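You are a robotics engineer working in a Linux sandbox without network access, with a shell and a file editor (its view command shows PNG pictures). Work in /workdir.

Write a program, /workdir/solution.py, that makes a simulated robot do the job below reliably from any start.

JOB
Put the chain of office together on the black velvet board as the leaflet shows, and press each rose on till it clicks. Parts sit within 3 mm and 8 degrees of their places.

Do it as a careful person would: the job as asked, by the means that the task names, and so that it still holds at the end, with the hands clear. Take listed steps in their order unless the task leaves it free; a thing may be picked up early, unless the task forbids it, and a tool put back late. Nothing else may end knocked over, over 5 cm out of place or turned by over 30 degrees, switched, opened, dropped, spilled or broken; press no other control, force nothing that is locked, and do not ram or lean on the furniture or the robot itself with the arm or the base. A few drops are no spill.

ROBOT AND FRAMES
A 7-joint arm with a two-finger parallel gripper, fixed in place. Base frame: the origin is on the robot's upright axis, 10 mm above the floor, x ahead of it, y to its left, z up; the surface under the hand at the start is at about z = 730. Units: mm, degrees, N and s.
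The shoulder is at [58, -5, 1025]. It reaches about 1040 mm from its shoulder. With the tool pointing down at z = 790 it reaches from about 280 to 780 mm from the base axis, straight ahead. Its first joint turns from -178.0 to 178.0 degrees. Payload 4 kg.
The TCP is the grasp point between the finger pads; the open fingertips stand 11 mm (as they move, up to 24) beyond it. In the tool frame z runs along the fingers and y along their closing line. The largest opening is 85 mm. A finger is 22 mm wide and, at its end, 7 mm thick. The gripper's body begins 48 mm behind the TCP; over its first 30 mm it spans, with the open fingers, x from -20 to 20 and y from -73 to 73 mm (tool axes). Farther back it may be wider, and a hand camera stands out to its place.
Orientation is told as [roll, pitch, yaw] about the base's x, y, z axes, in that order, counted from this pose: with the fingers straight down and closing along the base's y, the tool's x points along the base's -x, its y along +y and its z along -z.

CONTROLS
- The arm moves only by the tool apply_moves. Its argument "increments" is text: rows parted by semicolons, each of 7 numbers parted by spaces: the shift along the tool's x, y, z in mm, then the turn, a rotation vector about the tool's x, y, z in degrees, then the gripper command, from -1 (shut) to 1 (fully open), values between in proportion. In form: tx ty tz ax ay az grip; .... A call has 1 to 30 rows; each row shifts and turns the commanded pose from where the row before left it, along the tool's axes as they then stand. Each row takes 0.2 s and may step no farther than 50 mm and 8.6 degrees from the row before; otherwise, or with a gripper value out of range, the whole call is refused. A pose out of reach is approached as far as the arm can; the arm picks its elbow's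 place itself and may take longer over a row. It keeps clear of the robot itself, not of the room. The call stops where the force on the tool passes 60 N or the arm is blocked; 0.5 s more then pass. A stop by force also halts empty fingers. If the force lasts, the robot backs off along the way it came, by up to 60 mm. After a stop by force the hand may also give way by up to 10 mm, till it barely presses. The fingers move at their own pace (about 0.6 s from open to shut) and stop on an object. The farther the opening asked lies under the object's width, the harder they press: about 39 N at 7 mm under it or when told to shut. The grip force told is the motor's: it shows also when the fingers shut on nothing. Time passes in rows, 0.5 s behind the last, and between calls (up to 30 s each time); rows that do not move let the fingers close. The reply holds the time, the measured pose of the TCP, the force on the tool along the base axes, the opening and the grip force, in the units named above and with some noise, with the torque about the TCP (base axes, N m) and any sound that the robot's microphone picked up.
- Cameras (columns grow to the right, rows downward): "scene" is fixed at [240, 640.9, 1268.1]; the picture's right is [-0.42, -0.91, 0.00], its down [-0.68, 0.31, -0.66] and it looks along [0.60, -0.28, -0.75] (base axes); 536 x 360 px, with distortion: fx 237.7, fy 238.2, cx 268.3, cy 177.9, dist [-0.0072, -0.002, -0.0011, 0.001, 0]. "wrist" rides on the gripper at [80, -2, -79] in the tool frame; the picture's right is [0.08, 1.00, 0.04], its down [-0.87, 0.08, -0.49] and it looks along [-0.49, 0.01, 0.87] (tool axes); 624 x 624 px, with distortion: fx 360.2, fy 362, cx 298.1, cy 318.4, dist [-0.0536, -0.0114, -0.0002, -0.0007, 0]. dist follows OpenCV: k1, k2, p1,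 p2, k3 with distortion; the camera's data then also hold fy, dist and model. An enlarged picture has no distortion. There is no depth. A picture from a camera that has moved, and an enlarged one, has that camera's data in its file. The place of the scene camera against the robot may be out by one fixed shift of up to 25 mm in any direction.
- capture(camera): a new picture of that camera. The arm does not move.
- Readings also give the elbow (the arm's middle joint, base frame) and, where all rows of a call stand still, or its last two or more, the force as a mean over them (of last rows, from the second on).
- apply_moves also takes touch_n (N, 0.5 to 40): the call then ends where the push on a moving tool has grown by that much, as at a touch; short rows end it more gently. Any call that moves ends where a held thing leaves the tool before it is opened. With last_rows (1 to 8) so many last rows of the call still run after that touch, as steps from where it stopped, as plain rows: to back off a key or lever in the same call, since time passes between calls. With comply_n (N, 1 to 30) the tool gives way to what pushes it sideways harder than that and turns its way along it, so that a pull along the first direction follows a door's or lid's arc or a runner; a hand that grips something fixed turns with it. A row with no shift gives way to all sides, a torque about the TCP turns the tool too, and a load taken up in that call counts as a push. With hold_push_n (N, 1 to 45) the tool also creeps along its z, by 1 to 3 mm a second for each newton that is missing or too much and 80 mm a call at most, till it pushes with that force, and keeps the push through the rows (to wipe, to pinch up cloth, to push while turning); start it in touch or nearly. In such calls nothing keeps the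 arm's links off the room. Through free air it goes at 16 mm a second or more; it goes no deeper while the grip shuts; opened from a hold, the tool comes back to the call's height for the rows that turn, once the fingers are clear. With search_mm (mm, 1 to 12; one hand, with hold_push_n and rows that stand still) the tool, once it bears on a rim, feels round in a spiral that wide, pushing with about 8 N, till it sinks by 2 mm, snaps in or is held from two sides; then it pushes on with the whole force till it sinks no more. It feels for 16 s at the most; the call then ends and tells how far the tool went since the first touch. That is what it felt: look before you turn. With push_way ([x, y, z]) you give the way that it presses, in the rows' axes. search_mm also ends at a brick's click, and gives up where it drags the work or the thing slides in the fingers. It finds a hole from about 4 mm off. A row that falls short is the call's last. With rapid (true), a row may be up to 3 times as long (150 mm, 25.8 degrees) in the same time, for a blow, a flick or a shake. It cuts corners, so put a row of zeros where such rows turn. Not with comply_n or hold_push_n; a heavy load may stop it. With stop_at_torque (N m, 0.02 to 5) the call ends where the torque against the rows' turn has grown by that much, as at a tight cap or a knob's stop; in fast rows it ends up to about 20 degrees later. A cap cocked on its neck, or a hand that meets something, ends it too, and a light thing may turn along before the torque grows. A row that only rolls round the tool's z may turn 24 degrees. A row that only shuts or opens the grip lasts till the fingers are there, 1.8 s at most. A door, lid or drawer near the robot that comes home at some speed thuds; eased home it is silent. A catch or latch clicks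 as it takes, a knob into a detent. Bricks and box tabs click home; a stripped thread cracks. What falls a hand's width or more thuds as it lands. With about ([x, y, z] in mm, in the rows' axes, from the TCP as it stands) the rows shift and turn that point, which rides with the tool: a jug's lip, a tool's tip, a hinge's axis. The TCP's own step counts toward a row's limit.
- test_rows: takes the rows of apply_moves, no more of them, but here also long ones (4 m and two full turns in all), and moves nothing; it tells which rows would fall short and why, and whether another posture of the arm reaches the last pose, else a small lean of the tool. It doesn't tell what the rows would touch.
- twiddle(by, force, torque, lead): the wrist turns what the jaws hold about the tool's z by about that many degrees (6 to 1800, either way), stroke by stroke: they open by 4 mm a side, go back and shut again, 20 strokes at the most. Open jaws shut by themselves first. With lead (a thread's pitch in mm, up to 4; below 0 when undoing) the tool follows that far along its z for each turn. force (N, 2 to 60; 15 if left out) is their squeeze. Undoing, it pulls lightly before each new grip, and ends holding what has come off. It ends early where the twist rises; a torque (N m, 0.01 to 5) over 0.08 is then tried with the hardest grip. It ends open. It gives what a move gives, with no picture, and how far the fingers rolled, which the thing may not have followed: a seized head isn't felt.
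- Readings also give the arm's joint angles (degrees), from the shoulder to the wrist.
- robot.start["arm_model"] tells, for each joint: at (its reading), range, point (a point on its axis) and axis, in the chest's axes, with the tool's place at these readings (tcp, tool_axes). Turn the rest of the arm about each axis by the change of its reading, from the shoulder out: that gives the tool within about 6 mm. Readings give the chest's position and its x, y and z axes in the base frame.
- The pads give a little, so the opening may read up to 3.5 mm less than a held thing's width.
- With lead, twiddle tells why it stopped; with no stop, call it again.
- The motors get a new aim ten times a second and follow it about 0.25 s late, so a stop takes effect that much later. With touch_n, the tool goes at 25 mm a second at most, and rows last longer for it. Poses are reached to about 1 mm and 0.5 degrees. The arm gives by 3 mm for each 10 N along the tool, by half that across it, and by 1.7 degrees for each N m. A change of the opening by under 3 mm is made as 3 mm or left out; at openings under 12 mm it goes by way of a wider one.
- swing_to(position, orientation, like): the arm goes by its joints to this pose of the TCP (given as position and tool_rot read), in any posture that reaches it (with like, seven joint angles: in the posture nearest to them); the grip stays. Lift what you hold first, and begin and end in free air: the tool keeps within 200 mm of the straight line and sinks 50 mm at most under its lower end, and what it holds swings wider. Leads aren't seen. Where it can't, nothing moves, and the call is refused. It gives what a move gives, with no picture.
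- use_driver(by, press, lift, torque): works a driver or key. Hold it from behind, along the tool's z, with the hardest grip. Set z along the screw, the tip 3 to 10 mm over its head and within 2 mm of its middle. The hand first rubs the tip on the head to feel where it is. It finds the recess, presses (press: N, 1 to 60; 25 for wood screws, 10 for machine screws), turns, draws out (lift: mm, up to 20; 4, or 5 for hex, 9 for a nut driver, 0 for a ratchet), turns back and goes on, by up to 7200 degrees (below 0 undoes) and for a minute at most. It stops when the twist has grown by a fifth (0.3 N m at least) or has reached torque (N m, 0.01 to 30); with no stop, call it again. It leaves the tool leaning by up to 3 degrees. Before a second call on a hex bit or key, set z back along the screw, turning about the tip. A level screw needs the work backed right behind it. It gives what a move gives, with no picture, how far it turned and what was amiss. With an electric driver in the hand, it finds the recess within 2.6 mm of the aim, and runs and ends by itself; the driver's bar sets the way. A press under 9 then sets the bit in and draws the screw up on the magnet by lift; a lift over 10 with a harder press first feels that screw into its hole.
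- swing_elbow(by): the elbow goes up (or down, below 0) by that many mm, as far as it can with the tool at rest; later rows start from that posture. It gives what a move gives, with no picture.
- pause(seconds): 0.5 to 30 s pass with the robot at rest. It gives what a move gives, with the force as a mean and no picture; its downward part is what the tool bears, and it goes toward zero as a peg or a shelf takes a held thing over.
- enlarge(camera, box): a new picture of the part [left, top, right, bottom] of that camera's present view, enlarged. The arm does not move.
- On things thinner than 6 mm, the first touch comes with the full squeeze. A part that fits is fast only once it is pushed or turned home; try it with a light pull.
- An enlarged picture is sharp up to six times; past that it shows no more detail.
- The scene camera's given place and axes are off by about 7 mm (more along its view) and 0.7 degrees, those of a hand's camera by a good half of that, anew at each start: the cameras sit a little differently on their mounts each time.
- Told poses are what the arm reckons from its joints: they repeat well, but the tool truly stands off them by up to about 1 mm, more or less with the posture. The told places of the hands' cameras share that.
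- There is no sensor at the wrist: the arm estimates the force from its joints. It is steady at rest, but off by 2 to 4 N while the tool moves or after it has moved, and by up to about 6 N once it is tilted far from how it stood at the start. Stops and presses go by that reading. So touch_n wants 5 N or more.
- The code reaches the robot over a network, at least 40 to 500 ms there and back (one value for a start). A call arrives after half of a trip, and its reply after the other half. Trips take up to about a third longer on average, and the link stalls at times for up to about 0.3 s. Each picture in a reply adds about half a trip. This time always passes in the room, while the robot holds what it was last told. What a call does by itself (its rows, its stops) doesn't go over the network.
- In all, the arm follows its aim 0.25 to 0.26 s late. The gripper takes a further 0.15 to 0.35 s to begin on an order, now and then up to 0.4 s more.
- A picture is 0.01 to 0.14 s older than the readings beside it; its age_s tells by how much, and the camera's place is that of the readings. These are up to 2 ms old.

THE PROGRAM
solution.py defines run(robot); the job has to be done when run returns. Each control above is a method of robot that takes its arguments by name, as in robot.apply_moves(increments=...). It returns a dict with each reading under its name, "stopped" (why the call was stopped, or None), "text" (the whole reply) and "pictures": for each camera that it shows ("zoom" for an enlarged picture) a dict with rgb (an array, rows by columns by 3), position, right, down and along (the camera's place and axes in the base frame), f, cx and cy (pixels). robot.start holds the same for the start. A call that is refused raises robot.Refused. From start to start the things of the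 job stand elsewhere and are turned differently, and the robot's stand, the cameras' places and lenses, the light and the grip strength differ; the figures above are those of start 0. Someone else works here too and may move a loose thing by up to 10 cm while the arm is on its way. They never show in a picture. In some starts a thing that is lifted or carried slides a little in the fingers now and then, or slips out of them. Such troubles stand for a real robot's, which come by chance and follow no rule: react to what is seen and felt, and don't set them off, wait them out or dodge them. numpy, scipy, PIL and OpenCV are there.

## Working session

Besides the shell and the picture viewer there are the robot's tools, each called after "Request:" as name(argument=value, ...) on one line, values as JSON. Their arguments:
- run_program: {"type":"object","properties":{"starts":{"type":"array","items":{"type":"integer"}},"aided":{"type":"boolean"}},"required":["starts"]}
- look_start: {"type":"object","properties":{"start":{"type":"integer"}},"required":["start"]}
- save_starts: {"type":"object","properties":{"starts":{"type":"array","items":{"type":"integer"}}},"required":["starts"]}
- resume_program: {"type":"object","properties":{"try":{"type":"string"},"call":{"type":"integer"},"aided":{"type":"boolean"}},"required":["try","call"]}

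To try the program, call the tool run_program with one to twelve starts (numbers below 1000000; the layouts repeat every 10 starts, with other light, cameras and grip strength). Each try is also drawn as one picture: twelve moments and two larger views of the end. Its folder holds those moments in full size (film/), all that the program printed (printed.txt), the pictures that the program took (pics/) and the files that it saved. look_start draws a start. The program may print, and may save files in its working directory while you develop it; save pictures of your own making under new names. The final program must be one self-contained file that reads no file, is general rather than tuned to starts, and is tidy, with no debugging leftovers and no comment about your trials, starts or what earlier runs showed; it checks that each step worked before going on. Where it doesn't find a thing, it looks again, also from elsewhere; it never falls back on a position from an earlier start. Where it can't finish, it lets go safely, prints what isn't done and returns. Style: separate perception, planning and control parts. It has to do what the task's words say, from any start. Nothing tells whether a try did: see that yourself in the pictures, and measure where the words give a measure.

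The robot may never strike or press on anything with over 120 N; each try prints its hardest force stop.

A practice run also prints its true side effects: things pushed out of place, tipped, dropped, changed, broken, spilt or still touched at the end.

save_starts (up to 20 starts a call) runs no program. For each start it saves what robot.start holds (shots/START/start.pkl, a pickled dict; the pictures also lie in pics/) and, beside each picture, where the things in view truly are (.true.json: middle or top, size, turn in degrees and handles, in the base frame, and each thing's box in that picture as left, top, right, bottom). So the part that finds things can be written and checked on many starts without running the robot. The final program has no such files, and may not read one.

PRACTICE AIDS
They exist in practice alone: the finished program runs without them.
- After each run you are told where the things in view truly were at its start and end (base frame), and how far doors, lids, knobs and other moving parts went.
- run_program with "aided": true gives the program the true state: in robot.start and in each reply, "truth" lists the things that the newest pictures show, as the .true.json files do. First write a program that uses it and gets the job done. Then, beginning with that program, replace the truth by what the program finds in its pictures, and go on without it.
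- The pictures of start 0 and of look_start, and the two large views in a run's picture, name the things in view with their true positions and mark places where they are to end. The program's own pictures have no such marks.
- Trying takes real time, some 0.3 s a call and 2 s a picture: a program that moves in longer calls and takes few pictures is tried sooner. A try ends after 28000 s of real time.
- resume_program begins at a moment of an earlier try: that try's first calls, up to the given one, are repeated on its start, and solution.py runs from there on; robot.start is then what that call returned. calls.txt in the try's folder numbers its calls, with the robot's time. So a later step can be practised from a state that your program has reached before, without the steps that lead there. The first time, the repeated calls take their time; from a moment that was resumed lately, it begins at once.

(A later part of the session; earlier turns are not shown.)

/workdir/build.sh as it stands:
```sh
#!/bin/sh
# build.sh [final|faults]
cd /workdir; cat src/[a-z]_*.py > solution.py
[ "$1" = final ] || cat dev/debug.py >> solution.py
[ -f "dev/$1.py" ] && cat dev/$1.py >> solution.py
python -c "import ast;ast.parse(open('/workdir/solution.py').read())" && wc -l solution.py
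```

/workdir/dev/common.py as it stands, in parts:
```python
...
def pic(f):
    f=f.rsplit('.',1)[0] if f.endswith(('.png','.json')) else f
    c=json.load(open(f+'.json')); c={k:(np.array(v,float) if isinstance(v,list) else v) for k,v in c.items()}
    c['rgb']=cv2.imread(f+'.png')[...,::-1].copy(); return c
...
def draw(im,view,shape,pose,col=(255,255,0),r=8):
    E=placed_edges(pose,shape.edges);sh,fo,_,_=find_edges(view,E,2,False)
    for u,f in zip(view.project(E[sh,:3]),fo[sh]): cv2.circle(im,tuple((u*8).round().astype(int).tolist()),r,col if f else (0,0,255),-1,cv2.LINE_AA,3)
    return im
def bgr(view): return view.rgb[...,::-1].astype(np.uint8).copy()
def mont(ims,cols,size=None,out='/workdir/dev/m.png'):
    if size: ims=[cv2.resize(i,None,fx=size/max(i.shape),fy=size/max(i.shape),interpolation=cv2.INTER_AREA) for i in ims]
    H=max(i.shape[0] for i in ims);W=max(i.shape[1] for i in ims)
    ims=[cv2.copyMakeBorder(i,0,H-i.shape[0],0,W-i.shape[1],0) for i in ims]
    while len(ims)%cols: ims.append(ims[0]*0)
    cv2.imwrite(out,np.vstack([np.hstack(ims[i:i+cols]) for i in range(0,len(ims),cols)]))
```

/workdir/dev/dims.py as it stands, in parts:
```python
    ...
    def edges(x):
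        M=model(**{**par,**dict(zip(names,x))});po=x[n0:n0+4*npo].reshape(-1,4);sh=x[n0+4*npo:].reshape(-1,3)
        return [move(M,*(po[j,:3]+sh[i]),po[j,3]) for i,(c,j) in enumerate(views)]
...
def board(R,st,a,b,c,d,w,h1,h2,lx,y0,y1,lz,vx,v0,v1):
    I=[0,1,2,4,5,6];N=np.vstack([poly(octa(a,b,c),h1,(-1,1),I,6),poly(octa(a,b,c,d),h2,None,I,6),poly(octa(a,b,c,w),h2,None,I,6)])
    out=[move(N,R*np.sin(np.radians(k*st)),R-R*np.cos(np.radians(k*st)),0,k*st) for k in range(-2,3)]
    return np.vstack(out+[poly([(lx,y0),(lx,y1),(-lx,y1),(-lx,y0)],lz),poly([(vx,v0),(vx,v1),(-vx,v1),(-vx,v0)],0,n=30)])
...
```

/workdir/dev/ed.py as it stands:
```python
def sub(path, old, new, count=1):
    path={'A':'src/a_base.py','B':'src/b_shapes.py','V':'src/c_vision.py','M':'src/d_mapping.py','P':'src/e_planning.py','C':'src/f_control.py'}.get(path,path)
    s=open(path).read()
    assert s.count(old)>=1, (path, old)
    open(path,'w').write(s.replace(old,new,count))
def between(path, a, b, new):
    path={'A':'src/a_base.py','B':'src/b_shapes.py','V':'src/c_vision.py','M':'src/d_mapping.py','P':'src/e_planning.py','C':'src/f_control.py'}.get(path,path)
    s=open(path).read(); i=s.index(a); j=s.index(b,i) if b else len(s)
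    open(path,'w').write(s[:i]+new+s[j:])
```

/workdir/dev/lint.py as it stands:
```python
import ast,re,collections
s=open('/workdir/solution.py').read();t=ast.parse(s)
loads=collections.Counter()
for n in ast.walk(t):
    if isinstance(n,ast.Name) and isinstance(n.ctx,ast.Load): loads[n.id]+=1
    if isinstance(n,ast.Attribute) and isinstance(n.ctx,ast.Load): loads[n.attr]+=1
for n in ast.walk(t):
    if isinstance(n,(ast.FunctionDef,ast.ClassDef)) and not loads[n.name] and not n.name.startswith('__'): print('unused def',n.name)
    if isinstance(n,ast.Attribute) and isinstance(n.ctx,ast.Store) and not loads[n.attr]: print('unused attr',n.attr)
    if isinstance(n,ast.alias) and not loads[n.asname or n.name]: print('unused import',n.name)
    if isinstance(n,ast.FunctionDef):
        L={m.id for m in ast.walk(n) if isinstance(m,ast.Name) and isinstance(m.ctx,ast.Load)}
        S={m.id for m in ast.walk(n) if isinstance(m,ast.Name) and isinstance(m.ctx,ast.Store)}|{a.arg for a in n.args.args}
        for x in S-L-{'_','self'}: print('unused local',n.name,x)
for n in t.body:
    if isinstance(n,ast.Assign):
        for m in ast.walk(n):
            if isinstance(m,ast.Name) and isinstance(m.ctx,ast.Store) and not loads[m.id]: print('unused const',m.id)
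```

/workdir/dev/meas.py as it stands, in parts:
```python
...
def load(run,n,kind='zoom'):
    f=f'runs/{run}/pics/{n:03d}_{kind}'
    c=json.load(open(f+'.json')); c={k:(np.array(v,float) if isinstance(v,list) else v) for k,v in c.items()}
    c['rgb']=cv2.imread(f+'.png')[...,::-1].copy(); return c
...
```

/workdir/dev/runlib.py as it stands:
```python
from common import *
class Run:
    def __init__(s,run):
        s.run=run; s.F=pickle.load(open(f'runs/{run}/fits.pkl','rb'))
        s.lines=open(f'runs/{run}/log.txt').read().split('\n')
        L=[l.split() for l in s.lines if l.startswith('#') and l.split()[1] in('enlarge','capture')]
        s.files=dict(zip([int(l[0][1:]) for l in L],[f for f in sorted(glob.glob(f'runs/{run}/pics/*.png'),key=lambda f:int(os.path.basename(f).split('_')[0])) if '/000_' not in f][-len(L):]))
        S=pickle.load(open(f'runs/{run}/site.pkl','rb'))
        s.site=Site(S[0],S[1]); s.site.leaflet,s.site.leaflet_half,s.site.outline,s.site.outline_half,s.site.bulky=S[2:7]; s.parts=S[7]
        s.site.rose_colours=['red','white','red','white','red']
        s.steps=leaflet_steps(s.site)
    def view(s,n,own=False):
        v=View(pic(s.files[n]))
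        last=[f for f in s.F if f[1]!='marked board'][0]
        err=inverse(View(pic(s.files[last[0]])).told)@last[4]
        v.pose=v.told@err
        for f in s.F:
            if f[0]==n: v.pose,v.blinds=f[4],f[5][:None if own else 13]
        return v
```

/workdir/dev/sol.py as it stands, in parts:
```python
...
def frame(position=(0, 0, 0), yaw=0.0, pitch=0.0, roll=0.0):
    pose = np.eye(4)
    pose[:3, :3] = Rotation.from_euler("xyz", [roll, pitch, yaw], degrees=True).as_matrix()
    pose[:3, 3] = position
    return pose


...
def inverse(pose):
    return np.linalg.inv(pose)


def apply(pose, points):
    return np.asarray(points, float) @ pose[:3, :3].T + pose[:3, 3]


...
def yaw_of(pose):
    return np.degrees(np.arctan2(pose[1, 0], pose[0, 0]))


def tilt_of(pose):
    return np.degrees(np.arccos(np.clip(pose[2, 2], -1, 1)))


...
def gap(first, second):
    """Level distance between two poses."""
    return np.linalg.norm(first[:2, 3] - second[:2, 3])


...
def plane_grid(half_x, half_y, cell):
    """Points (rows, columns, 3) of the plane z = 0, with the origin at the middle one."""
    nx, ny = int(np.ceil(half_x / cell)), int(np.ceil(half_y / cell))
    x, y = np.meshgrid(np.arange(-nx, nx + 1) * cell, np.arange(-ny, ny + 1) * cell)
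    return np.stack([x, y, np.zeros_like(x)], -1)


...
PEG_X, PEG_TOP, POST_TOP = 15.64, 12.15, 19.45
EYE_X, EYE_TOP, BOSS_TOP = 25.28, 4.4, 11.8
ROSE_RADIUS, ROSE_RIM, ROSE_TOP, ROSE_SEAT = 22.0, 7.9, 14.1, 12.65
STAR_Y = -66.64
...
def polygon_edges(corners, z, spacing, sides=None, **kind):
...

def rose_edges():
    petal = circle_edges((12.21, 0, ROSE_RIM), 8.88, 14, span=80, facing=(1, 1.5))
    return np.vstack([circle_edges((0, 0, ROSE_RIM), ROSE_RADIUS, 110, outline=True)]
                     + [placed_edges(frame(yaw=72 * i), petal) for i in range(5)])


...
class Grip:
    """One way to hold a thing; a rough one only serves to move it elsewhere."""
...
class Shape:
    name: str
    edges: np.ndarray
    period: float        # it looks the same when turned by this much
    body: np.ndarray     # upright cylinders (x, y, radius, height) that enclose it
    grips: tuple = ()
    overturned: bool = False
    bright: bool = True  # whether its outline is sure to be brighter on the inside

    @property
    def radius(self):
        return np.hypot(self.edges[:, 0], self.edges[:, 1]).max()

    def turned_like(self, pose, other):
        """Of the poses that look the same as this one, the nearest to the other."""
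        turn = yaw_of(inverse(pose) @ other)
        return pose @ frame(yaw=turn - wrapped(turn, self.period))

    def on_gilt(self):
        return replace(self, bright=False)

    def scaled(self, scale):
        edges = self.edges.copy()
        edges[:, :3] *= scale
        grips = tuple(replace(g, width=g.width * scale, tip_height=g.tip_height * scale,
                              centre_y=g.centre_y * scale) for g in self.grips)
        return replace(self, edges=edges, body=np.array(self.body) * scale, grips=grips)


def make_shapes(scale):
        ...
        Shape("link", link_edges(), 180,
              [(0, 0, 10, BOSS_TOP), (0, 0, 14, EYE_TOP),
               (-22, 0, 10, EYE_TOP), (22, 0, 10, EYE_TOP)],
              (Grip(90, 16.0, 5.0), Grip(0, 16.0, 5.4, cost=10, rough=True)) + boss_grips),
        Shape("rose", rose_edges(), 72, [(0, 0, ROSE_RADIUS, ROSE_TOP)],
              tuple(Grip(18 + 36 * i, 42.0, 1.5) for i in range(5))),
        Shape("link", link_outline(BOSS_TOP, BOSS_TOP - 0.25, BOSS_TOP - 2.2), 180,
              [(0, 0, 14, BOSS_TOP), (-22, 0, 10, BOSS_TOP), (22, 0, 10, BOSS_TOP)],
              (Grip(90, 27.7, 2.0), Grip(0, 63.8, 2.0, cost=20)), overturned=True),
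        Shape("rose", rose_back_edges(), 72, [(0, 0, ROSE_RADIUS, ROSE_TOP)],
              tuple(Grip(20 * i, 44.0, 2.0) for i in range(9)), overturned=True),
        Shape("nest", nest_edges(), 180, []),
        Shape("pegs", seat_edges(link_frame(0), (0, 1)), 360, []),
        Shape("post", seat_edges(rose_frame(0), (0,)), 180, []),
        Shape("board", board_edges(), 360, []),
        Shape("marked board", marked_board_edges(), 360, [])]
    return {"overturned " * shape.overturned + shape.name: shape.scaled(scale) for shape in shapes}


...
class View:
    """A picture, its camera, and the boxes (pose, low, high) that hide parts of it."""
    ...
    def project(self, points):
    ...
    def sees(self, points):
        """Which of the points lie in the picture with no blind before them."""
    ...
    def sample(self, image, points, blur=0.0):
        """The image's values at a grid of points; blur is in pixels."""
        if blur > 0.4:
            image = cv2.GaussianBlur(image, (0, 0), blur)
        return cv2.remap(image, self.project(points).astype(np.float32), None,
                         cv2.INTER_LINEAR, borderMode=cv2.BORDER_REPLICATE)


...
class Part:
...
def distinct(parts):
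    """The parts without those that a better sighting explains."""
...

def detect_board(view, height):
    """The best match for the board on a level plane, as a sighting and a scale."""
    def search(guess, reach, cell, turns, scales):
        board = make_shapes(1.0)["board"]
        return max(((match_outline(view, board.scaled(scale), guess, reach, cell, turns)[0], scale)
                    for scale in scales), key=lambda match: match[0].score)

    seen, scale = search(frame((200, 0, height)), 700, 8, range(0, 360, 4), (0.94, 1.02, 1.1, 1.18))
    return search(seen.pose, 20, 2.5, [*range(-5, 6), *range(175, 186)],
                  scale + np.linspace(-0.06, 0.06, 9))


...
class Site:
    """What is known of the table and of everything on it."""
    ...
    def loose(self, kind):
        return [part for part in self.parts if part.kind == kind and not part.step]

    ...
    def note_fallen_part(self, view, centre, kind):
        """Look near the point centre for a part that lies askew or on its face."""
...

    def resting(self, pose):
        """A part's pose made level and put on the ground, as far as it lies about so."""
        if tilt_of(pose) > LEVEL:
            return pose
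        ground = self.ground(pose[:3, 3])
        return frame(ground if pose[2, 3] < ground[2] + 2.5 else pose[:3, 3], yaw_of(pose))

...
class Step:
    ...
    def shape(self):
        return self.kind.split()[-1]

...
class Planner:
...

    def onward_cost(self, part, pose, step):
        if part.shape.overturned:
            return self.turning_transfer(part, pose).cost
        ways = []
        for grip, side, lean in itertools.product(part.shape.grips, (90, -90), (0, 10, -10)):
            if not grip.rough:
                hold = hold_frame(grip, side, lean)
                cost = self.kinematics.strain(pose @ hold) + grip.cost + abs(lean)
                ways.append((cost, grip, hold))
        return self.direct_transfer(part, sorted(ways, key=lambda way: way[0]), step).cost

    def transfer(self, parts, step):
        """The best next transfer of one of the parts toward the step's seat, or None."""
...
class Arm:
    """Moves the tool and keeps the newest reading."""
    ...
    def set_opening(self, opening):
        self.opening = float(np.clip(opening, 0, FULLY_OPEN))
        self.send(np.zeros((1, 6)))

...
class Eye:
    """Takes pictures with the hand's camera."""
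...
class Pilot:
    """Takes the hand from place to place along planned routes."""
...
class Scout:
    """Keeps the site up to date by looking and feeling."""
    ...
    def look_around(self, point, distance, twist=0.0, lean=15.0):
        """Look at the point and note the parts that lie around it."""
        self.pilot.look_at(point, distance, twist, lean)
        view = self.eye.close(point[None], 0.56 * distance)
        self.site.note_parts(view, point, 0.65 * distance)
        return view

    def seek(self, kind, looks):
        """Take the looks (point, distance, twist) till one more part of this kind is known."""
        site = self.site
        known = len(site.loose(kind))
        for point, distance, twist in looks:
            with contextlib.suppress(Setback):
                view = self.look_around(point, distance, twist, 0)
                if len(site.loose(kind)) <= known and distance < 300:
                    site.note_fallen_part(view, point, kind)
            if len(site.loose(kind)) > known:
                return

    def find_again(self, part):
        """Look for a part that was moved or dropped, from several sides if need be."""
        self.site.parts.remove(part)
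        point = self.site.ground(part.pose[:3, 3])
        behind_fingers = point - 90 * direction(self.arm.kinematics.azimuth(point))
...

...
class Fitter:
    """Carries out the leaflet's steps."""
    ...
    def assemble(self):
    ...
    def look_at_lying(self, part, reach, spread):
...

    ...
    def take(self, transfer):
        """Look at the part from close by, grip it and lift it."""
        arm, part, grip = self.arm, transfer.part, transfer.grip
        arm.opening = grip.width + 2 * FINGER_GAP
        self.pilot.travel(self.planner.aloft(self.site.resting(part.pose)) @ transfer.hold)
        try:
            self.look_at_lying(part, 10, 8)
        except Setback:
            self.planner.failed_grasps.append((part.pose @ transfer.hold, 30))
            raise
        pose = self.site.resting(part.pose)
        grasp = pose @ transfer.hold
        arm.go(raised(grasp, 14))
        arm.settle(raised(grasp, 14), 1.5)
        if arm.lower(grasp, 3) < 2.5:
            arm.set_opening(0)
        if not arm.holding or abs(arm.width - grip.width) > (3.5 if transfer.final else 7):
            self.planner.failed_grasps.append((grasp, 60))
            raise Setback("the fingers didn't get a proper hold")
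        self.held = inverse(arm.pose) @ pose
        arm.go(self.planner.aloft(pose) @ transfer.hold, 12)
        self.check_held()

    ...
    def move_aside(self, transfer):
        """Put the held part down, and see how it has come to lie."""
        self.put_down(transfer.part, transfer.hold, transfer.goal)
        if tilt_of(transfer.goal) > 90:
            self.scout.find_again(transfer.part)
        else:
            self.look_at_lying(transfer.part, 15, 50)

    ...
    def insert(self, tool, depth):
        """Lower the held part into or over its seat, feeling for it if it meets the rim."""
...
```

View /workdir/dev/m.png

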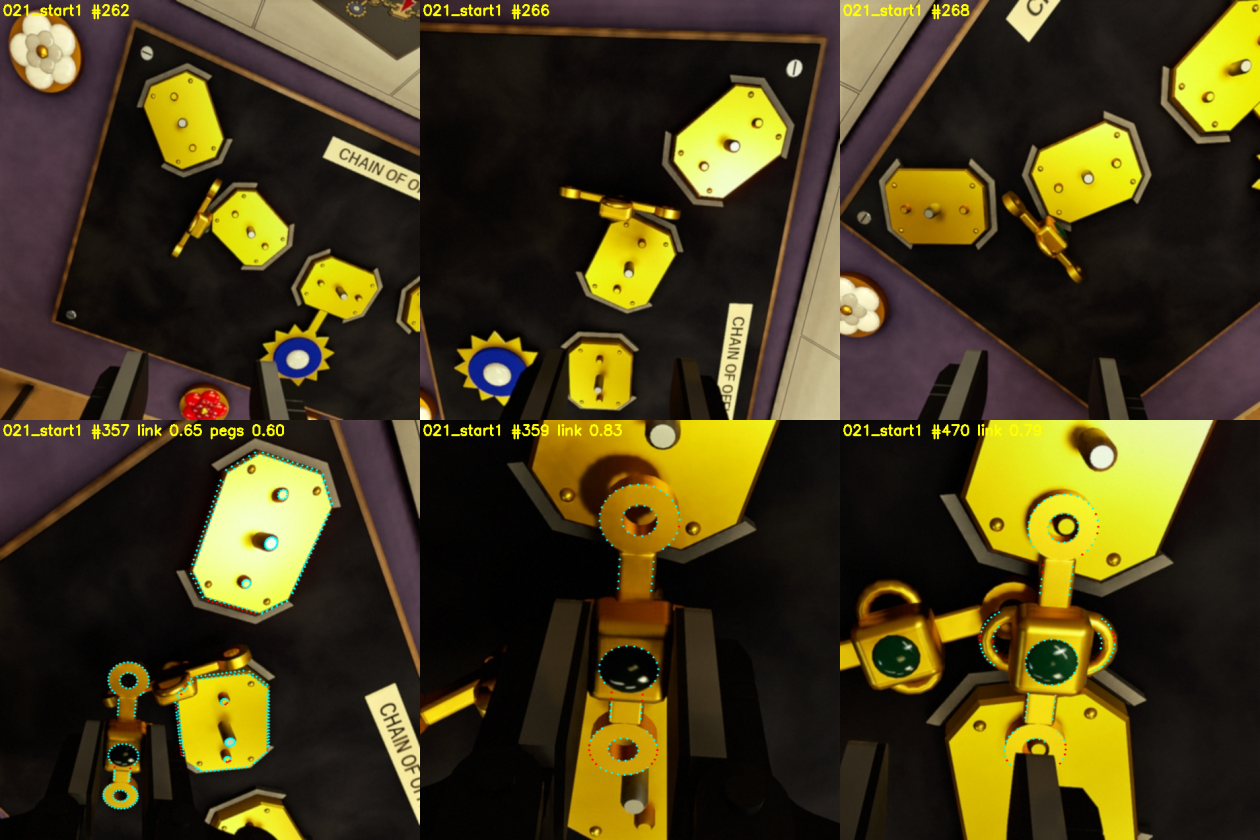

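```bash
cd /workdir && rm -rf src_v3 && cp -r src src_v3 && python - <<'EOF'
import sys; sys.path.insert(0,'dev')
from ed import *
sub('B','EYE_X, EYE_TOP, BOSS_TOP = 25.28, 4.4, 11.8\n','LINK_HALF, EYE_X, EYE_TOP, BOSS_TOP = (31.9, 13.85), 25.28, 4.4, 11.8\n')
sub('B','''def rose_edges():''','''def standing_link_edges():
    a, b = LINK_HALF[0], BOSS_TOP / 2
    return polygon_edges([(a, -b), (a, b), (-a, b), (-a, -b)], LINK_HALF[1], 2, outline=True)


def rose_edges():''')
sub('B','''    overturned: bool = False
    bright: bool = True  # whether its outline is sure to be brighter on the inside

''','''    attitude: str = ""   # "overturned" or "standing" on its edge, as after a fall
    bright: bool = True  # whether its outline is sure to be brighter on the inside

    @property
    def overturned(self):
        return self.attitude == "overturned"

    @property
    def standing(self):
        return self.attitude == "standing"

''')
sub('B','Grip(0, 63.8, 2.0, cost=20)), overturned=True),','''Grip(0, 63.8, 2.0, cost=20)), "overturned"),
        Shape("link", standing_link_edges(), 180,
              [(x, 0, 10, 2 * LINK_HALF[1]) for x in (-24, -8, 8, 24)],
              tuple(Grip(90, width, height, cost=height - width / 3, rough=True)
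                    for width in (9, 16) for height in (9, 13.5)), "standing"),''')
sub('B','for i in range(9)), overturned=True),','for i in range(9)), "overturned"),')
sub('B','''    return {"overturned " * shape.overturned + shape.name: shape.scaled(scale) for shape in shapes}''',
'''    return {f"{shape.attitude} {shape.name}".strip(): shape.scaled(scale) for shape in shapes}''')
sub('V','''def detect_board(view, height):''','''def detect_standing(view, shape, velvet, known):
    """Strips of gilt within the points velvet that no known part explains, as standing parts."""
    def hull(points):
        return cv2.convexHull(np.int32(view.project(points)))

    bare = cv2.fillConvexPoly(np.zeros(view.rgb.shape[:2], np.uint8), hull(velvet), 1)
    for part in known:
        underside = apply(part.pose, part.shape.edges[:, :3] * (1, 1, 0))
        cv2.fillConvexPoly(bare, hull(np.vstack([part.points(), underside])), 0)
    points = plane_grid(250, 250, 1.0) + velvet.mean(0) + (0, 0, shape.edges[0, 2])
    red, green, blue = np.moveaxis(view.sample(view.rgb, points), -1, 0)
    gilt = cv2.erode(view.sample(bare, points), np.ones((5, 5)))
    gilt &= view.sees(points) & (red > 60) & (blue < 0.45 * green)
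    gilt = cv2.morphologyEx(gilt, cv2.MORPH_CLOSE, np.ones((5, 5)))
    parts = []
    for blob in cv2.findContours(gilt, cv2.RETR_EXTERNAL, cv2.CHAIN_APPROX_NONE)[0]:
        spots = points[blob[:, 0, 1], blob[:, 0, 0]]
        middle, size, turn = cv2.minAreaRect(np.float32(spots[:, :2]))
        if 3 < min(size) < 24 and 0.7 < max(size) / shape.radius < 2.3:
            pose = frame((*middle, spots[0, 2]), turn + 90 * (size[1] > size[0]))
            # The best sighting shows the most of it, and from straight above.
            parts.append(Part(shape, pose, score=max(size) / 100 - gap(pose, view.pose) / 600))
    return parts


def detect_board(view, height):''')
sub('M','''    def resting(self, pose):''','''    def note_standing_link(self, views):
        """Look on the velvet for a link that stands on its edge, too thin to be recognised."""
        velvet = apply(self.board, self.shapes["board"].edges[:, :3])
        found = [part for view in views for part in
                 detect_standing(view, self.shapes["standing link"], velvet, self.parts)]
        self.parts += distinct(found)[:1]

    def resting(self, pose):''')
sub('P','''    def onward_cost(self, part, pose, step):
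''','''    def onward_cost(self, part, pose, step):
        if part.shape.standing:
            return 0.0      # it topples wherever it is put down
''')
sub('C','''        site = self.site
        known = len(site.loose(kind))
        for point, distance, twist in looks:
            with contextlib.suppress(Setback):
                view = self.look_around(point, distance, twist, 0)
                if len(site.loose(kind)) <= known and distance < 300:
                    site.note_fallen_part(view, point, kind)
            if len(site.loose(kind)) > known:
                return
''','''        site, near_views = self.site, []
        known = len(site.loose(kind))
        for point, distance, twist in looks:
            with contextlib.suppress(Setback):
                view = self.look_around(point, distance, twist, 0)
                if len(site.loose(kind)) <= known and distance < 300:
                    site.note_fallen_part(view, point, kind)
                    near_views.append(view)
            if len(site.loose(kind)) > known:
                return
        if kind == "link":
            site.note_standing_link(near_views)
''')
sub('C','''        try:
            self.look_at_lying(part, 10, 8)
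        except Setback:
''','''        try:
            if not part.shape.standing:
                self.look_at_lying(part, 10, 8)
        except Setback:
''')
sub('C','        if tilt_of(transfer.goal) > 90:','        if tilt_of(transfer.goal) > 90 or transfer.part.shape.standing:')
EOF
cat > dev/t24.py <<'EOF'
from runlib import *
R=Run('021_start1');S=R.site
S.parts=[Part(S.shapes[s.shape],s.pose,step=s) for s in R.steps[:5]]
ims=[]
for n in sorted(R.files):
    if 260<n<349:
        v=R.view(n);t=time.time()
        P=detect_standing(v,S.shapes['standing link'],apply(S.board,S.shapes['board'].edges[:,:3]),S.parts)
        if P: print(n,[(p.pose[:2,3].round().tolist(),round(yaw_of(p.pose)%180),round(p.score,2)) for p in P],round(time.time()-t,2))
        if P and n<280:
            im=bgr(v)
            for p in P: draw(im,v,p.shape,p.pose)
            ims.append(im)
mont(ims[:6],3,420)
EOF
python dev/t24.py
```

```text
262 [([526.0, 255.0], 1, np.float64(0.53))] 0.06
264 [([527.0, 256.0], 2, np.float64(0.65))] 0.05
266 [([527.0, 255.0], 0, np.float64(0.58))] 0.05
268 [([527.0, 257.0], 0, np.float64(0.55))] 0.05
270 [([536.0, 257.0], 178, np.float64(0.36))] 0.39
273 [([528.0, 257.0], 1, np.float64(0.57))] 0.05
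275 [([525.0, 255.0], 179, np.float64(0.49))] 0.05
285 [([527.0, 256.0], 1, np.float64(0.58))] 0.05
291 [([526.0, 258.0], 0, np.float64(0.3))] 0.05
299 [([507.0, 259.0], 2, np.float64(0.06))] 0.05
301 [([507.0, 256.0], 161, np.float64(0.07))] 0.05
305 [([526.0, 257.0], 0, np.float64(0.53))] 0.05
311 [([505.0, 259.0], 0, np.float64(-0.06)), ([549.0, 259.0], 163, np.float64(-0.08))] 0.05
317 [([526.0, 255.0], 1, np.float64(0.42))] 0.05
325 [([528.0, 257.0], 6, np.float64(0.57))] 0.05
327 [([526.0, 257.0], 2, np.float64(0.5))] 0.05
337 [([526.0, 259.0], 178, np.float64(0.47))] 0.05
```

View /workdir/dev/m.png

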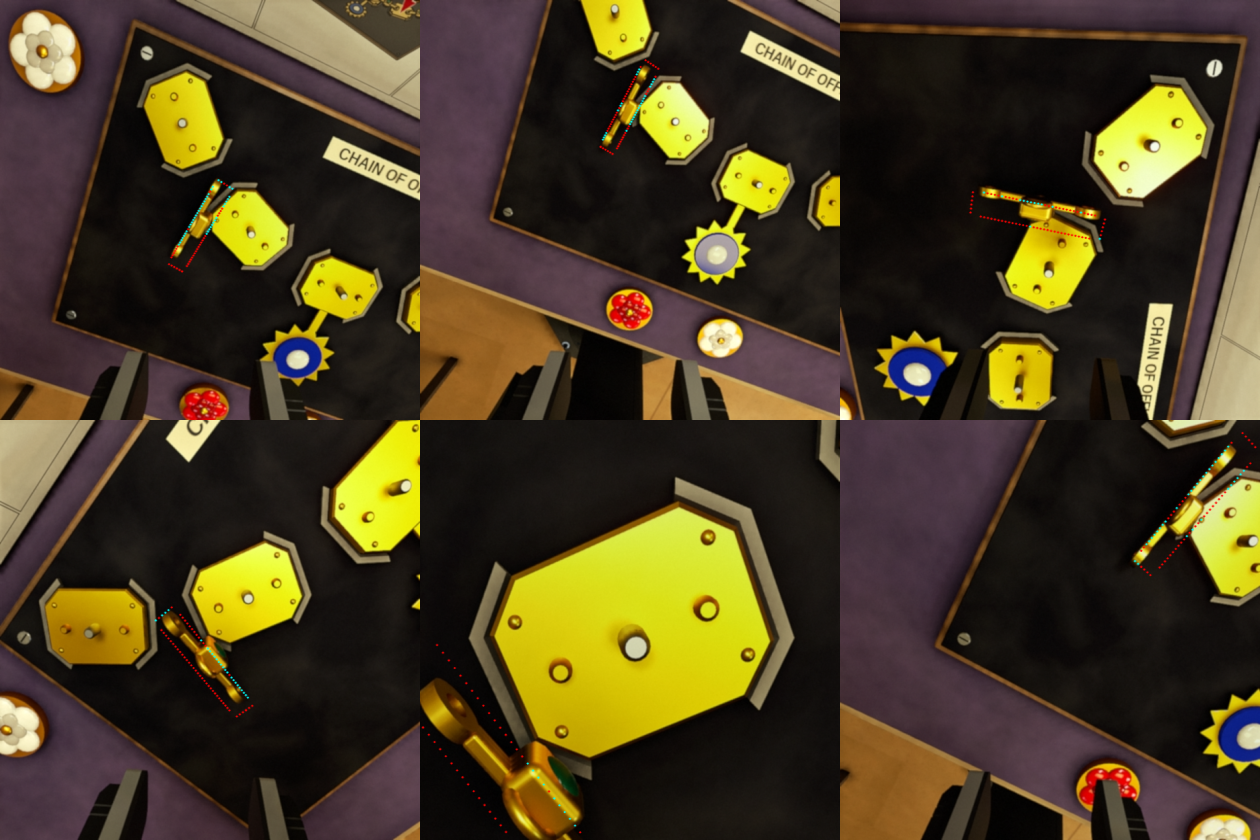

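```bash
cd /workdir && python - <<'EOF'
import sys; sys.path.insert(0,'dev')
from ed import *
sub('V','''        spots = points[blob[:, 0, 1], blob[:, 0, 0]]
        middle, size, turn = cv2.minAreaRect(np.float32(spots[:, :2]))
''','''        middle, size, turn = cv2.minAreaRect(np.float32(points[blob[:, 0, 1], blob[:, 0, 0], :2]))
''')
sub('V','frame((*middle, spots[0, 2]), turn','frame((*middle, velvet[:, 2].mean()), turn')
from runlib import *
R=Run('021_start1');S=R.site
last=[f for f in R.F if f[1]!='marked board'][0]
err=inverse(View(pic(R.files[last[0]])).told)@last[4]
st=pickle.load(open('shots/1/start.pkl','rb'))
w=dict(st['pictures']['wrist']);shape=np.asarray(w.pop('rgb')).shape
w={k:np.asarray(v).tolist() for k,v in w.items()}
st={k:v for k,v in st.items() if k not in('pictures','truth')}
open('dev/resume1.py','w').write(f'''
# ---- practice only ----
_start = {st!r}
_start["pictures"] = {{"wrist": {{k: np.array(v) if isinstance(v, list) else v for k, v in {w!r}.items()}}}}
_start["pictures"]["wrist"]["rgb"] = np.zeros({shape})
def _run(robot):
    robot.start = _start
    arm = Arm(robot); eye = Eye(robot, arm); eye.mount_error = np.array({err.tolist()})
    arm.set_opening(30)
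    site = Site(np.array({S.board.tolist()}), {S.scale})
    site.leaflet, site.leaflet_half, site.outline, site.outline_half, site.bulky = np.array({S.leaflet.tolist()}), {S.leaflet_half}, np.array({S.outline.tolist()}), np.array({S.outline_half.tolist()}), np.reshape({S.bulky.tolist()}, (-1, 4))
    site.rose_colours = ["red", "white", "red", "white", "red"]
    pilot = Pilot(arm, eye, Planner(arm.kinematics, site)); scout = Scout(pilot); fitter = Fitter(scout)
    site.parts = [Part(site.shapes[s.shape], s.pose, step=s) for s in fitter.steps[:5]]
    for kind, pose in {[(k,p.tolist()) for k,p in R.parts if k.endswith(('link','rose')) and np.hypot(p[0,3]-575,p[1,3]+336)>20]!r}:
        site.parts.append(Part(site.shapes[kind.split()[-1]], np.array(pose), kind.rpartition(" ")[0]))
    _pk.dump((site.board, site.scale, site.leaflet, site.leaflet_half, site.outline, site.outline_half, site.bulky, []), open("site.pkl", "wb"))
    lost = Part(site.shapes["link"], arm.pose); site.parts.append(lost)
    scout.find_again(lost)
    fitter.steps = fitter.steps[:6]
    fitter.assemble()
''')
EOF
./build.sh resume1; sed -n 257,262p runs/021_start1/calls.txt | cut -c1-150
```

```text
2116 solution.py
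257 459.8 s apply_moves
258 460.8 s apply_moves
259 461.0 s capture
260 462.3 s apply_moves
261 464.0 s apply_moves
262 464.1 s enlarge
```

Request:
resume_program(try="021_start1", call=260, aided=true)

```text
start 1: the program ran to its end; ended at 582 s after 43 calls; force stops 0; side effects: none; picture: runs/022_start1/film.png
truly, at the start (base frame, mm): gilt back plate middle [516.0, 536.0, 754.0], turned 54.0 degrees; gilt back plate middle [468.0, 623.0, 754.0], turned 84.0 degrees; pendant plate middle [651.0, 591.0, 754.0], turned -31.0 degrees; gilt back plate middle [385.0, 426.0, 754.0], turned -122.0 degrees; gilt back plate middle [663.0, -126.0, 754.0], turned 19.0 degrees; gilt link middle [574.0, -336.0, 749.0], turned 53.0 degrees; gilt link middle [599.0, -207.0, 749.0], turned -44.0 degrees; gilt link middle [770.0, -188.0, 749.0], turned 164.0 degrees; gilt link middle [501.0, -285.0, 749.0], turned 90.0 degrees; red enamel rose middle [505.0, -150.0, 751.0], turned 7.0 degrees; white enamel rose middle [387.0, 53.0, 751.0], turned -69.0 degrees; red enamel rose middle [364.0, 154.0, 751.0], turned 150.0 degrees; white enamel rose middle [565.0, 402.0, 751.0], turned -29.0 degrees; red enamel rose middle [682.0, -268.0, 751.0], turned -171.0 degrees; chain leaflet middle [758.0, 205.0, 878.0], turned -81.0 degrees
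truly, at the end (base frame, mm): gilt back plate middle [568.0, 50.0, 767.0], turned -56.0 degrees; gilt back plate middle [631.0, -12.0, 767.0], turned -32.0 degrees; pendant plate middle [496.0, 125.0, 767.0], turned -80.0 degrees; gilt back plate middle [577.0, 299.0, 767.0], turned -128.0 degrees; gilt back plate middle [539.0, 220.0, 767.0], turned 75.0 degrees; gilt link middle [457.0, 203.0, 762.0], turned 180.0 degrees; gilt link middle [599.0, -207.0, 749.0], turned -44.0 degrees; gilt link middle [770.0, -188.0, 749.0], turned 164.0 degrees; gilt link middle [555.0, 261.0, 770.0], turned -116.0 degrees; red enamel rose middle [505.0, -150.0, 751.0], turned 7.0 degrees; white enamel rose middle [387.0, 53.0, 751.0], turned -69.0 degrees; red enamel rose middle [364.0, 154.0, 751.0], turned 150.0 degrees; white enamel rose middle [565.0, 402.0, 751.0], turned -29.0 degrees; red enamel rose middle [682.0, -268.0, 751.0], turned -171.0 degrees; chain leaflet middle [758.0, 205.0, 878.0], turned -81.0 degrees
```

```bash
cd /workdir && awk '/^#9 /,/^#27 /' runs/022_start1/log.txt | sed 's/ q=\[[^]]*\]//; s/X={.*//' | cut -c1-190
```

```text
#9 enlarge {'camera': 'wrist', 'box': [130, 103, 457, 430]} 
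   detect [('plate', 578, 299, 756, 0.85), ('plate', 540, 220, 757, 0.78), ('white rose', 566, 400, 745, 0.71)]
   leaning []
   leaning []
   PLAN link between plates 1 and 2 cost=61 final=False from=[527. 255. 756.] across=90 cy=0 lean=0 twist=-29->-30 (0.2s)
#10 apply_m n=6 d=[23.3  6.7 61.8] g=28.3  -> t=514.1 p=[526.7, 254.4, 827.5] r=[0.4, -0.4, -179.8] F=[1.3, -0.9, -0.1] w=27.7/0.0
#11 apply_m n=2 d=[ 0.4 -0.6 23.6] g=28.3  -> t=515.2 p=[527.6, 255.1, 803.7] r=[0.1, 0.2, -180.0] F=[1.6, 0.3, -0.5] w=27.7/0.0
#12 apply_m n=5 d=[-0.6  0.2 13.8] g=28.3 {'touch_n': 7.0} -> t=516.8 p=[526.7, 254.5, 790.0] r=[-0.3, -0.1, 180.0] F=[0.3, 0.5, -0.5] w=27.7/0.1
#13 apply_m n=1 d=[0. 0. 0.] g=0.0  -> t=518.1 p=[526.7, 254.6, 790.1] r=[-0.3, -0.1, -180.0] F=[0.5, 0.3, -0.5] w=11.8/68.3
#14 apply_m n=4 d=[  0.3  -0.4 -37.8] g=0.0  -> t=519.5 p=[527.2, 254.3, 827.8] r=[0.1, 0.2, 179.5] F=[0.1, 0.1, -1.8] w=11.8/68.7
#15 apply_m n=3 d=[-71.1  32.1  -0.2] g=0.0  -> t=521.0 p=[455.6, 223.0, 827.5] r=[0.3, -0.1, -180.0] F=[2.0, -0.8, -0.9] w=11.8/69.3
#16 apply_m n=3 d=[ 0.3  0.3 22.6] g=0.0  -> t=522.2 p=[455.8, 222.5, 805.0] r=[-0.3, -0.2, 180.0] F=[1.3, 0.2, -0.8] w=11.8/68.6
#17 apply_m n=9 d=[ 0.1 -0.1 20.1] g=0.0 {'touch_n': 7.0} -> t=525.0 p=[456.8, 223.0, 790.0] r=[-0.1, 0.0, 179.7] F=[0.0, -0.2, -1.0] w=11.8/68.6 STOP=row 9: TOUCH
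#18 apply_m n=1 d=[0. 0. 0.] g=22.8  -> t=526.2 p=[456.8, 223.1, 790.0] r=[-0.1, 0.0, 179.7] F=[-0.2, -0.2, -1.4] w=22.4/0.0
#19 apply_m n=3 d=[  0.  -0. -28.] g=22.8  -> t=527.7 p=[456.8, 222.9, 818.2] r=[-0.1, 0.0, 179.7] F=[3.5, 1.7, -1.3] w=22.4/0.0
#20 apply_m n=5 d=[ -17.6    7.  -130.1] g=22.8  -> t=529.5 p=[439.9, 212.1, 947.9] r=[0.2, 0.2, -150.6] F=[2.1, -1.1, -0.8] w=22.4/0.0
#21 enlarge {'camera': 'wrist', 'box': [129, 102, 457, 430]} 
   detect [('pendant', 536, 132, 756, 0.77), ('white rose', 389, 57, 747, 0.88), ('red rose', 366, 156, 747, 0.81), ('plate', 539, 220, 758, 0.75)]
   leaning []
   leaning [('link^', 458, 204, 757, 1, 0.8)]
   PLAN link between plates 1 and 2 cost=0 final=True from=[ 502. -285.  744.] across=90 cy=0 lean=0 twist=-56->36 (0.0s)
#22 apply_m n=17 d=[228.6 348.9 125.4] g=28.3  -> t=552.8 p=[500.7, -286.3, 822.3] r=[0.2, 0.0, 91.2] F=[1.3, 0.8, -1.0] w=28.5/0.0
#23 enlarge {'camera': 'wrist', 'box': [212, 264, 363, 415]} 
   locate link s=0.78 [ 501.58 -285.8   742.78] yaw=90.1 d= [-0.12 -0.42 -1.14  0.18 -1.1  -1.21]
#24 apply_m n=2 d=[-0.5 -1.  35.6] g=28.3  -> t=554.1 p=[500.9, -285.4, 786.6] r=[-0.2, -0.2, 89.9] F=[0.9, 0.1, -0.6] w=28.5/0.0
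#25 apply_m n=5 d=[ 0.4 -0.6 13.9] g=28.3 {'touch_n': 7.0} -> t=555.8 p=[502.0, -285.8, 772.9] r=[0.2, 0.0, 89.9] F=[1.1, -0.6, -1.0] w=28.5/0.1
#26 apply_m n=1 d=[0. 0. 0.] g=0.0  -> t=557.2 p=[501.9, -285.9, 772.8] r=[0.2, 0.0, 90.4] F=[0.8, 0.0, 0.6] w=16.7/69.1
#27 apply_m n=5 d=[ -0.1   0.4 -50.7] g=0.0  -> t=558.9 p=[501.0, -285.6, 824.1] r=[0.1, 0.1, 89.9] F=[1.5, -0.7, -3.1] w=16.7/69.0
```

```bash
cd /workdir && ./build.sh final && awk 'length>100{print FNR": "length}' solution.py; python dev/lint.py; grep -n -i -E "open\(|pickle|truth|debug|trial|start [0-9]|TODO" solution.py; python dev/t4.py 2>&1 | tail -4 | cut -c1-200; md5sum solution.py
```

```text
1982 solution.py
unused def run
525:        def misses(trial):
526:            points = apply(nudged(guess, trial), shape.edges[found, :3])
6 pe:0/a0/l0 pl:5/a90/l5 pl:0/a90/l0 pl:27/a0/l15 pl*:84/a90/l30 pl:0/a90/l0 li:0/a90/l0 li:0/a90/l0 li:0/a90/l0 li*:78/a0/l15 li:0/a90/l0 re:1/a90/l0 re:0/a18/l0 re:1/a54/l0 wh:0/a18/l0 wh:1/a18/l0 1
7 pe:12/a0/l10 pl:5/a90/l5 pl:0/a90/l0 pl:0/a90/l0 pl:21/a90/l15 li:0/a90/l0 li:0/a90/l0 li:0/a90/l0 li:0/a90/l0 re:5/a54/l5 re:0/a18/l0 re:76/a18/l10 wh:0/a18/l0 wh*:86/a90/l30 wh:0/a18/l0 1s
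8 pe*:95/a0/l30 pe:9/a0/l0 pl:0/a90/l0 pl:0/a90/l0 pl:0/a90/l0 pl:5/a90/l5 li:0/a90/l0 li:0/a90/l0 li:0/a90/l0 li*:100/a90/l-30 li:0/a90/l0 re:0/a18/l0 re:13/a18/l10 re:13/a162/l0 wh:0/a54/l0 wh:1/a16
9 pe:5/a0/l5 pl:0/a90/l0 pl:0/a90/l0 pl:0/a90/l0 pl*:124/a0/l50 pl:0/a90/l0 li:0/a90/l0 li:0/a90/l0 li:15/a90/l15 li*:121/a40/l35 li:0/a90/l0 re:0/a18/l0 re:0/a18/l0 re:0/a54/l0 wh:0/a18/l0 wh:0/a18/l
12e73da9c0e0da54cb6ac692258b90ab  solution.py
```

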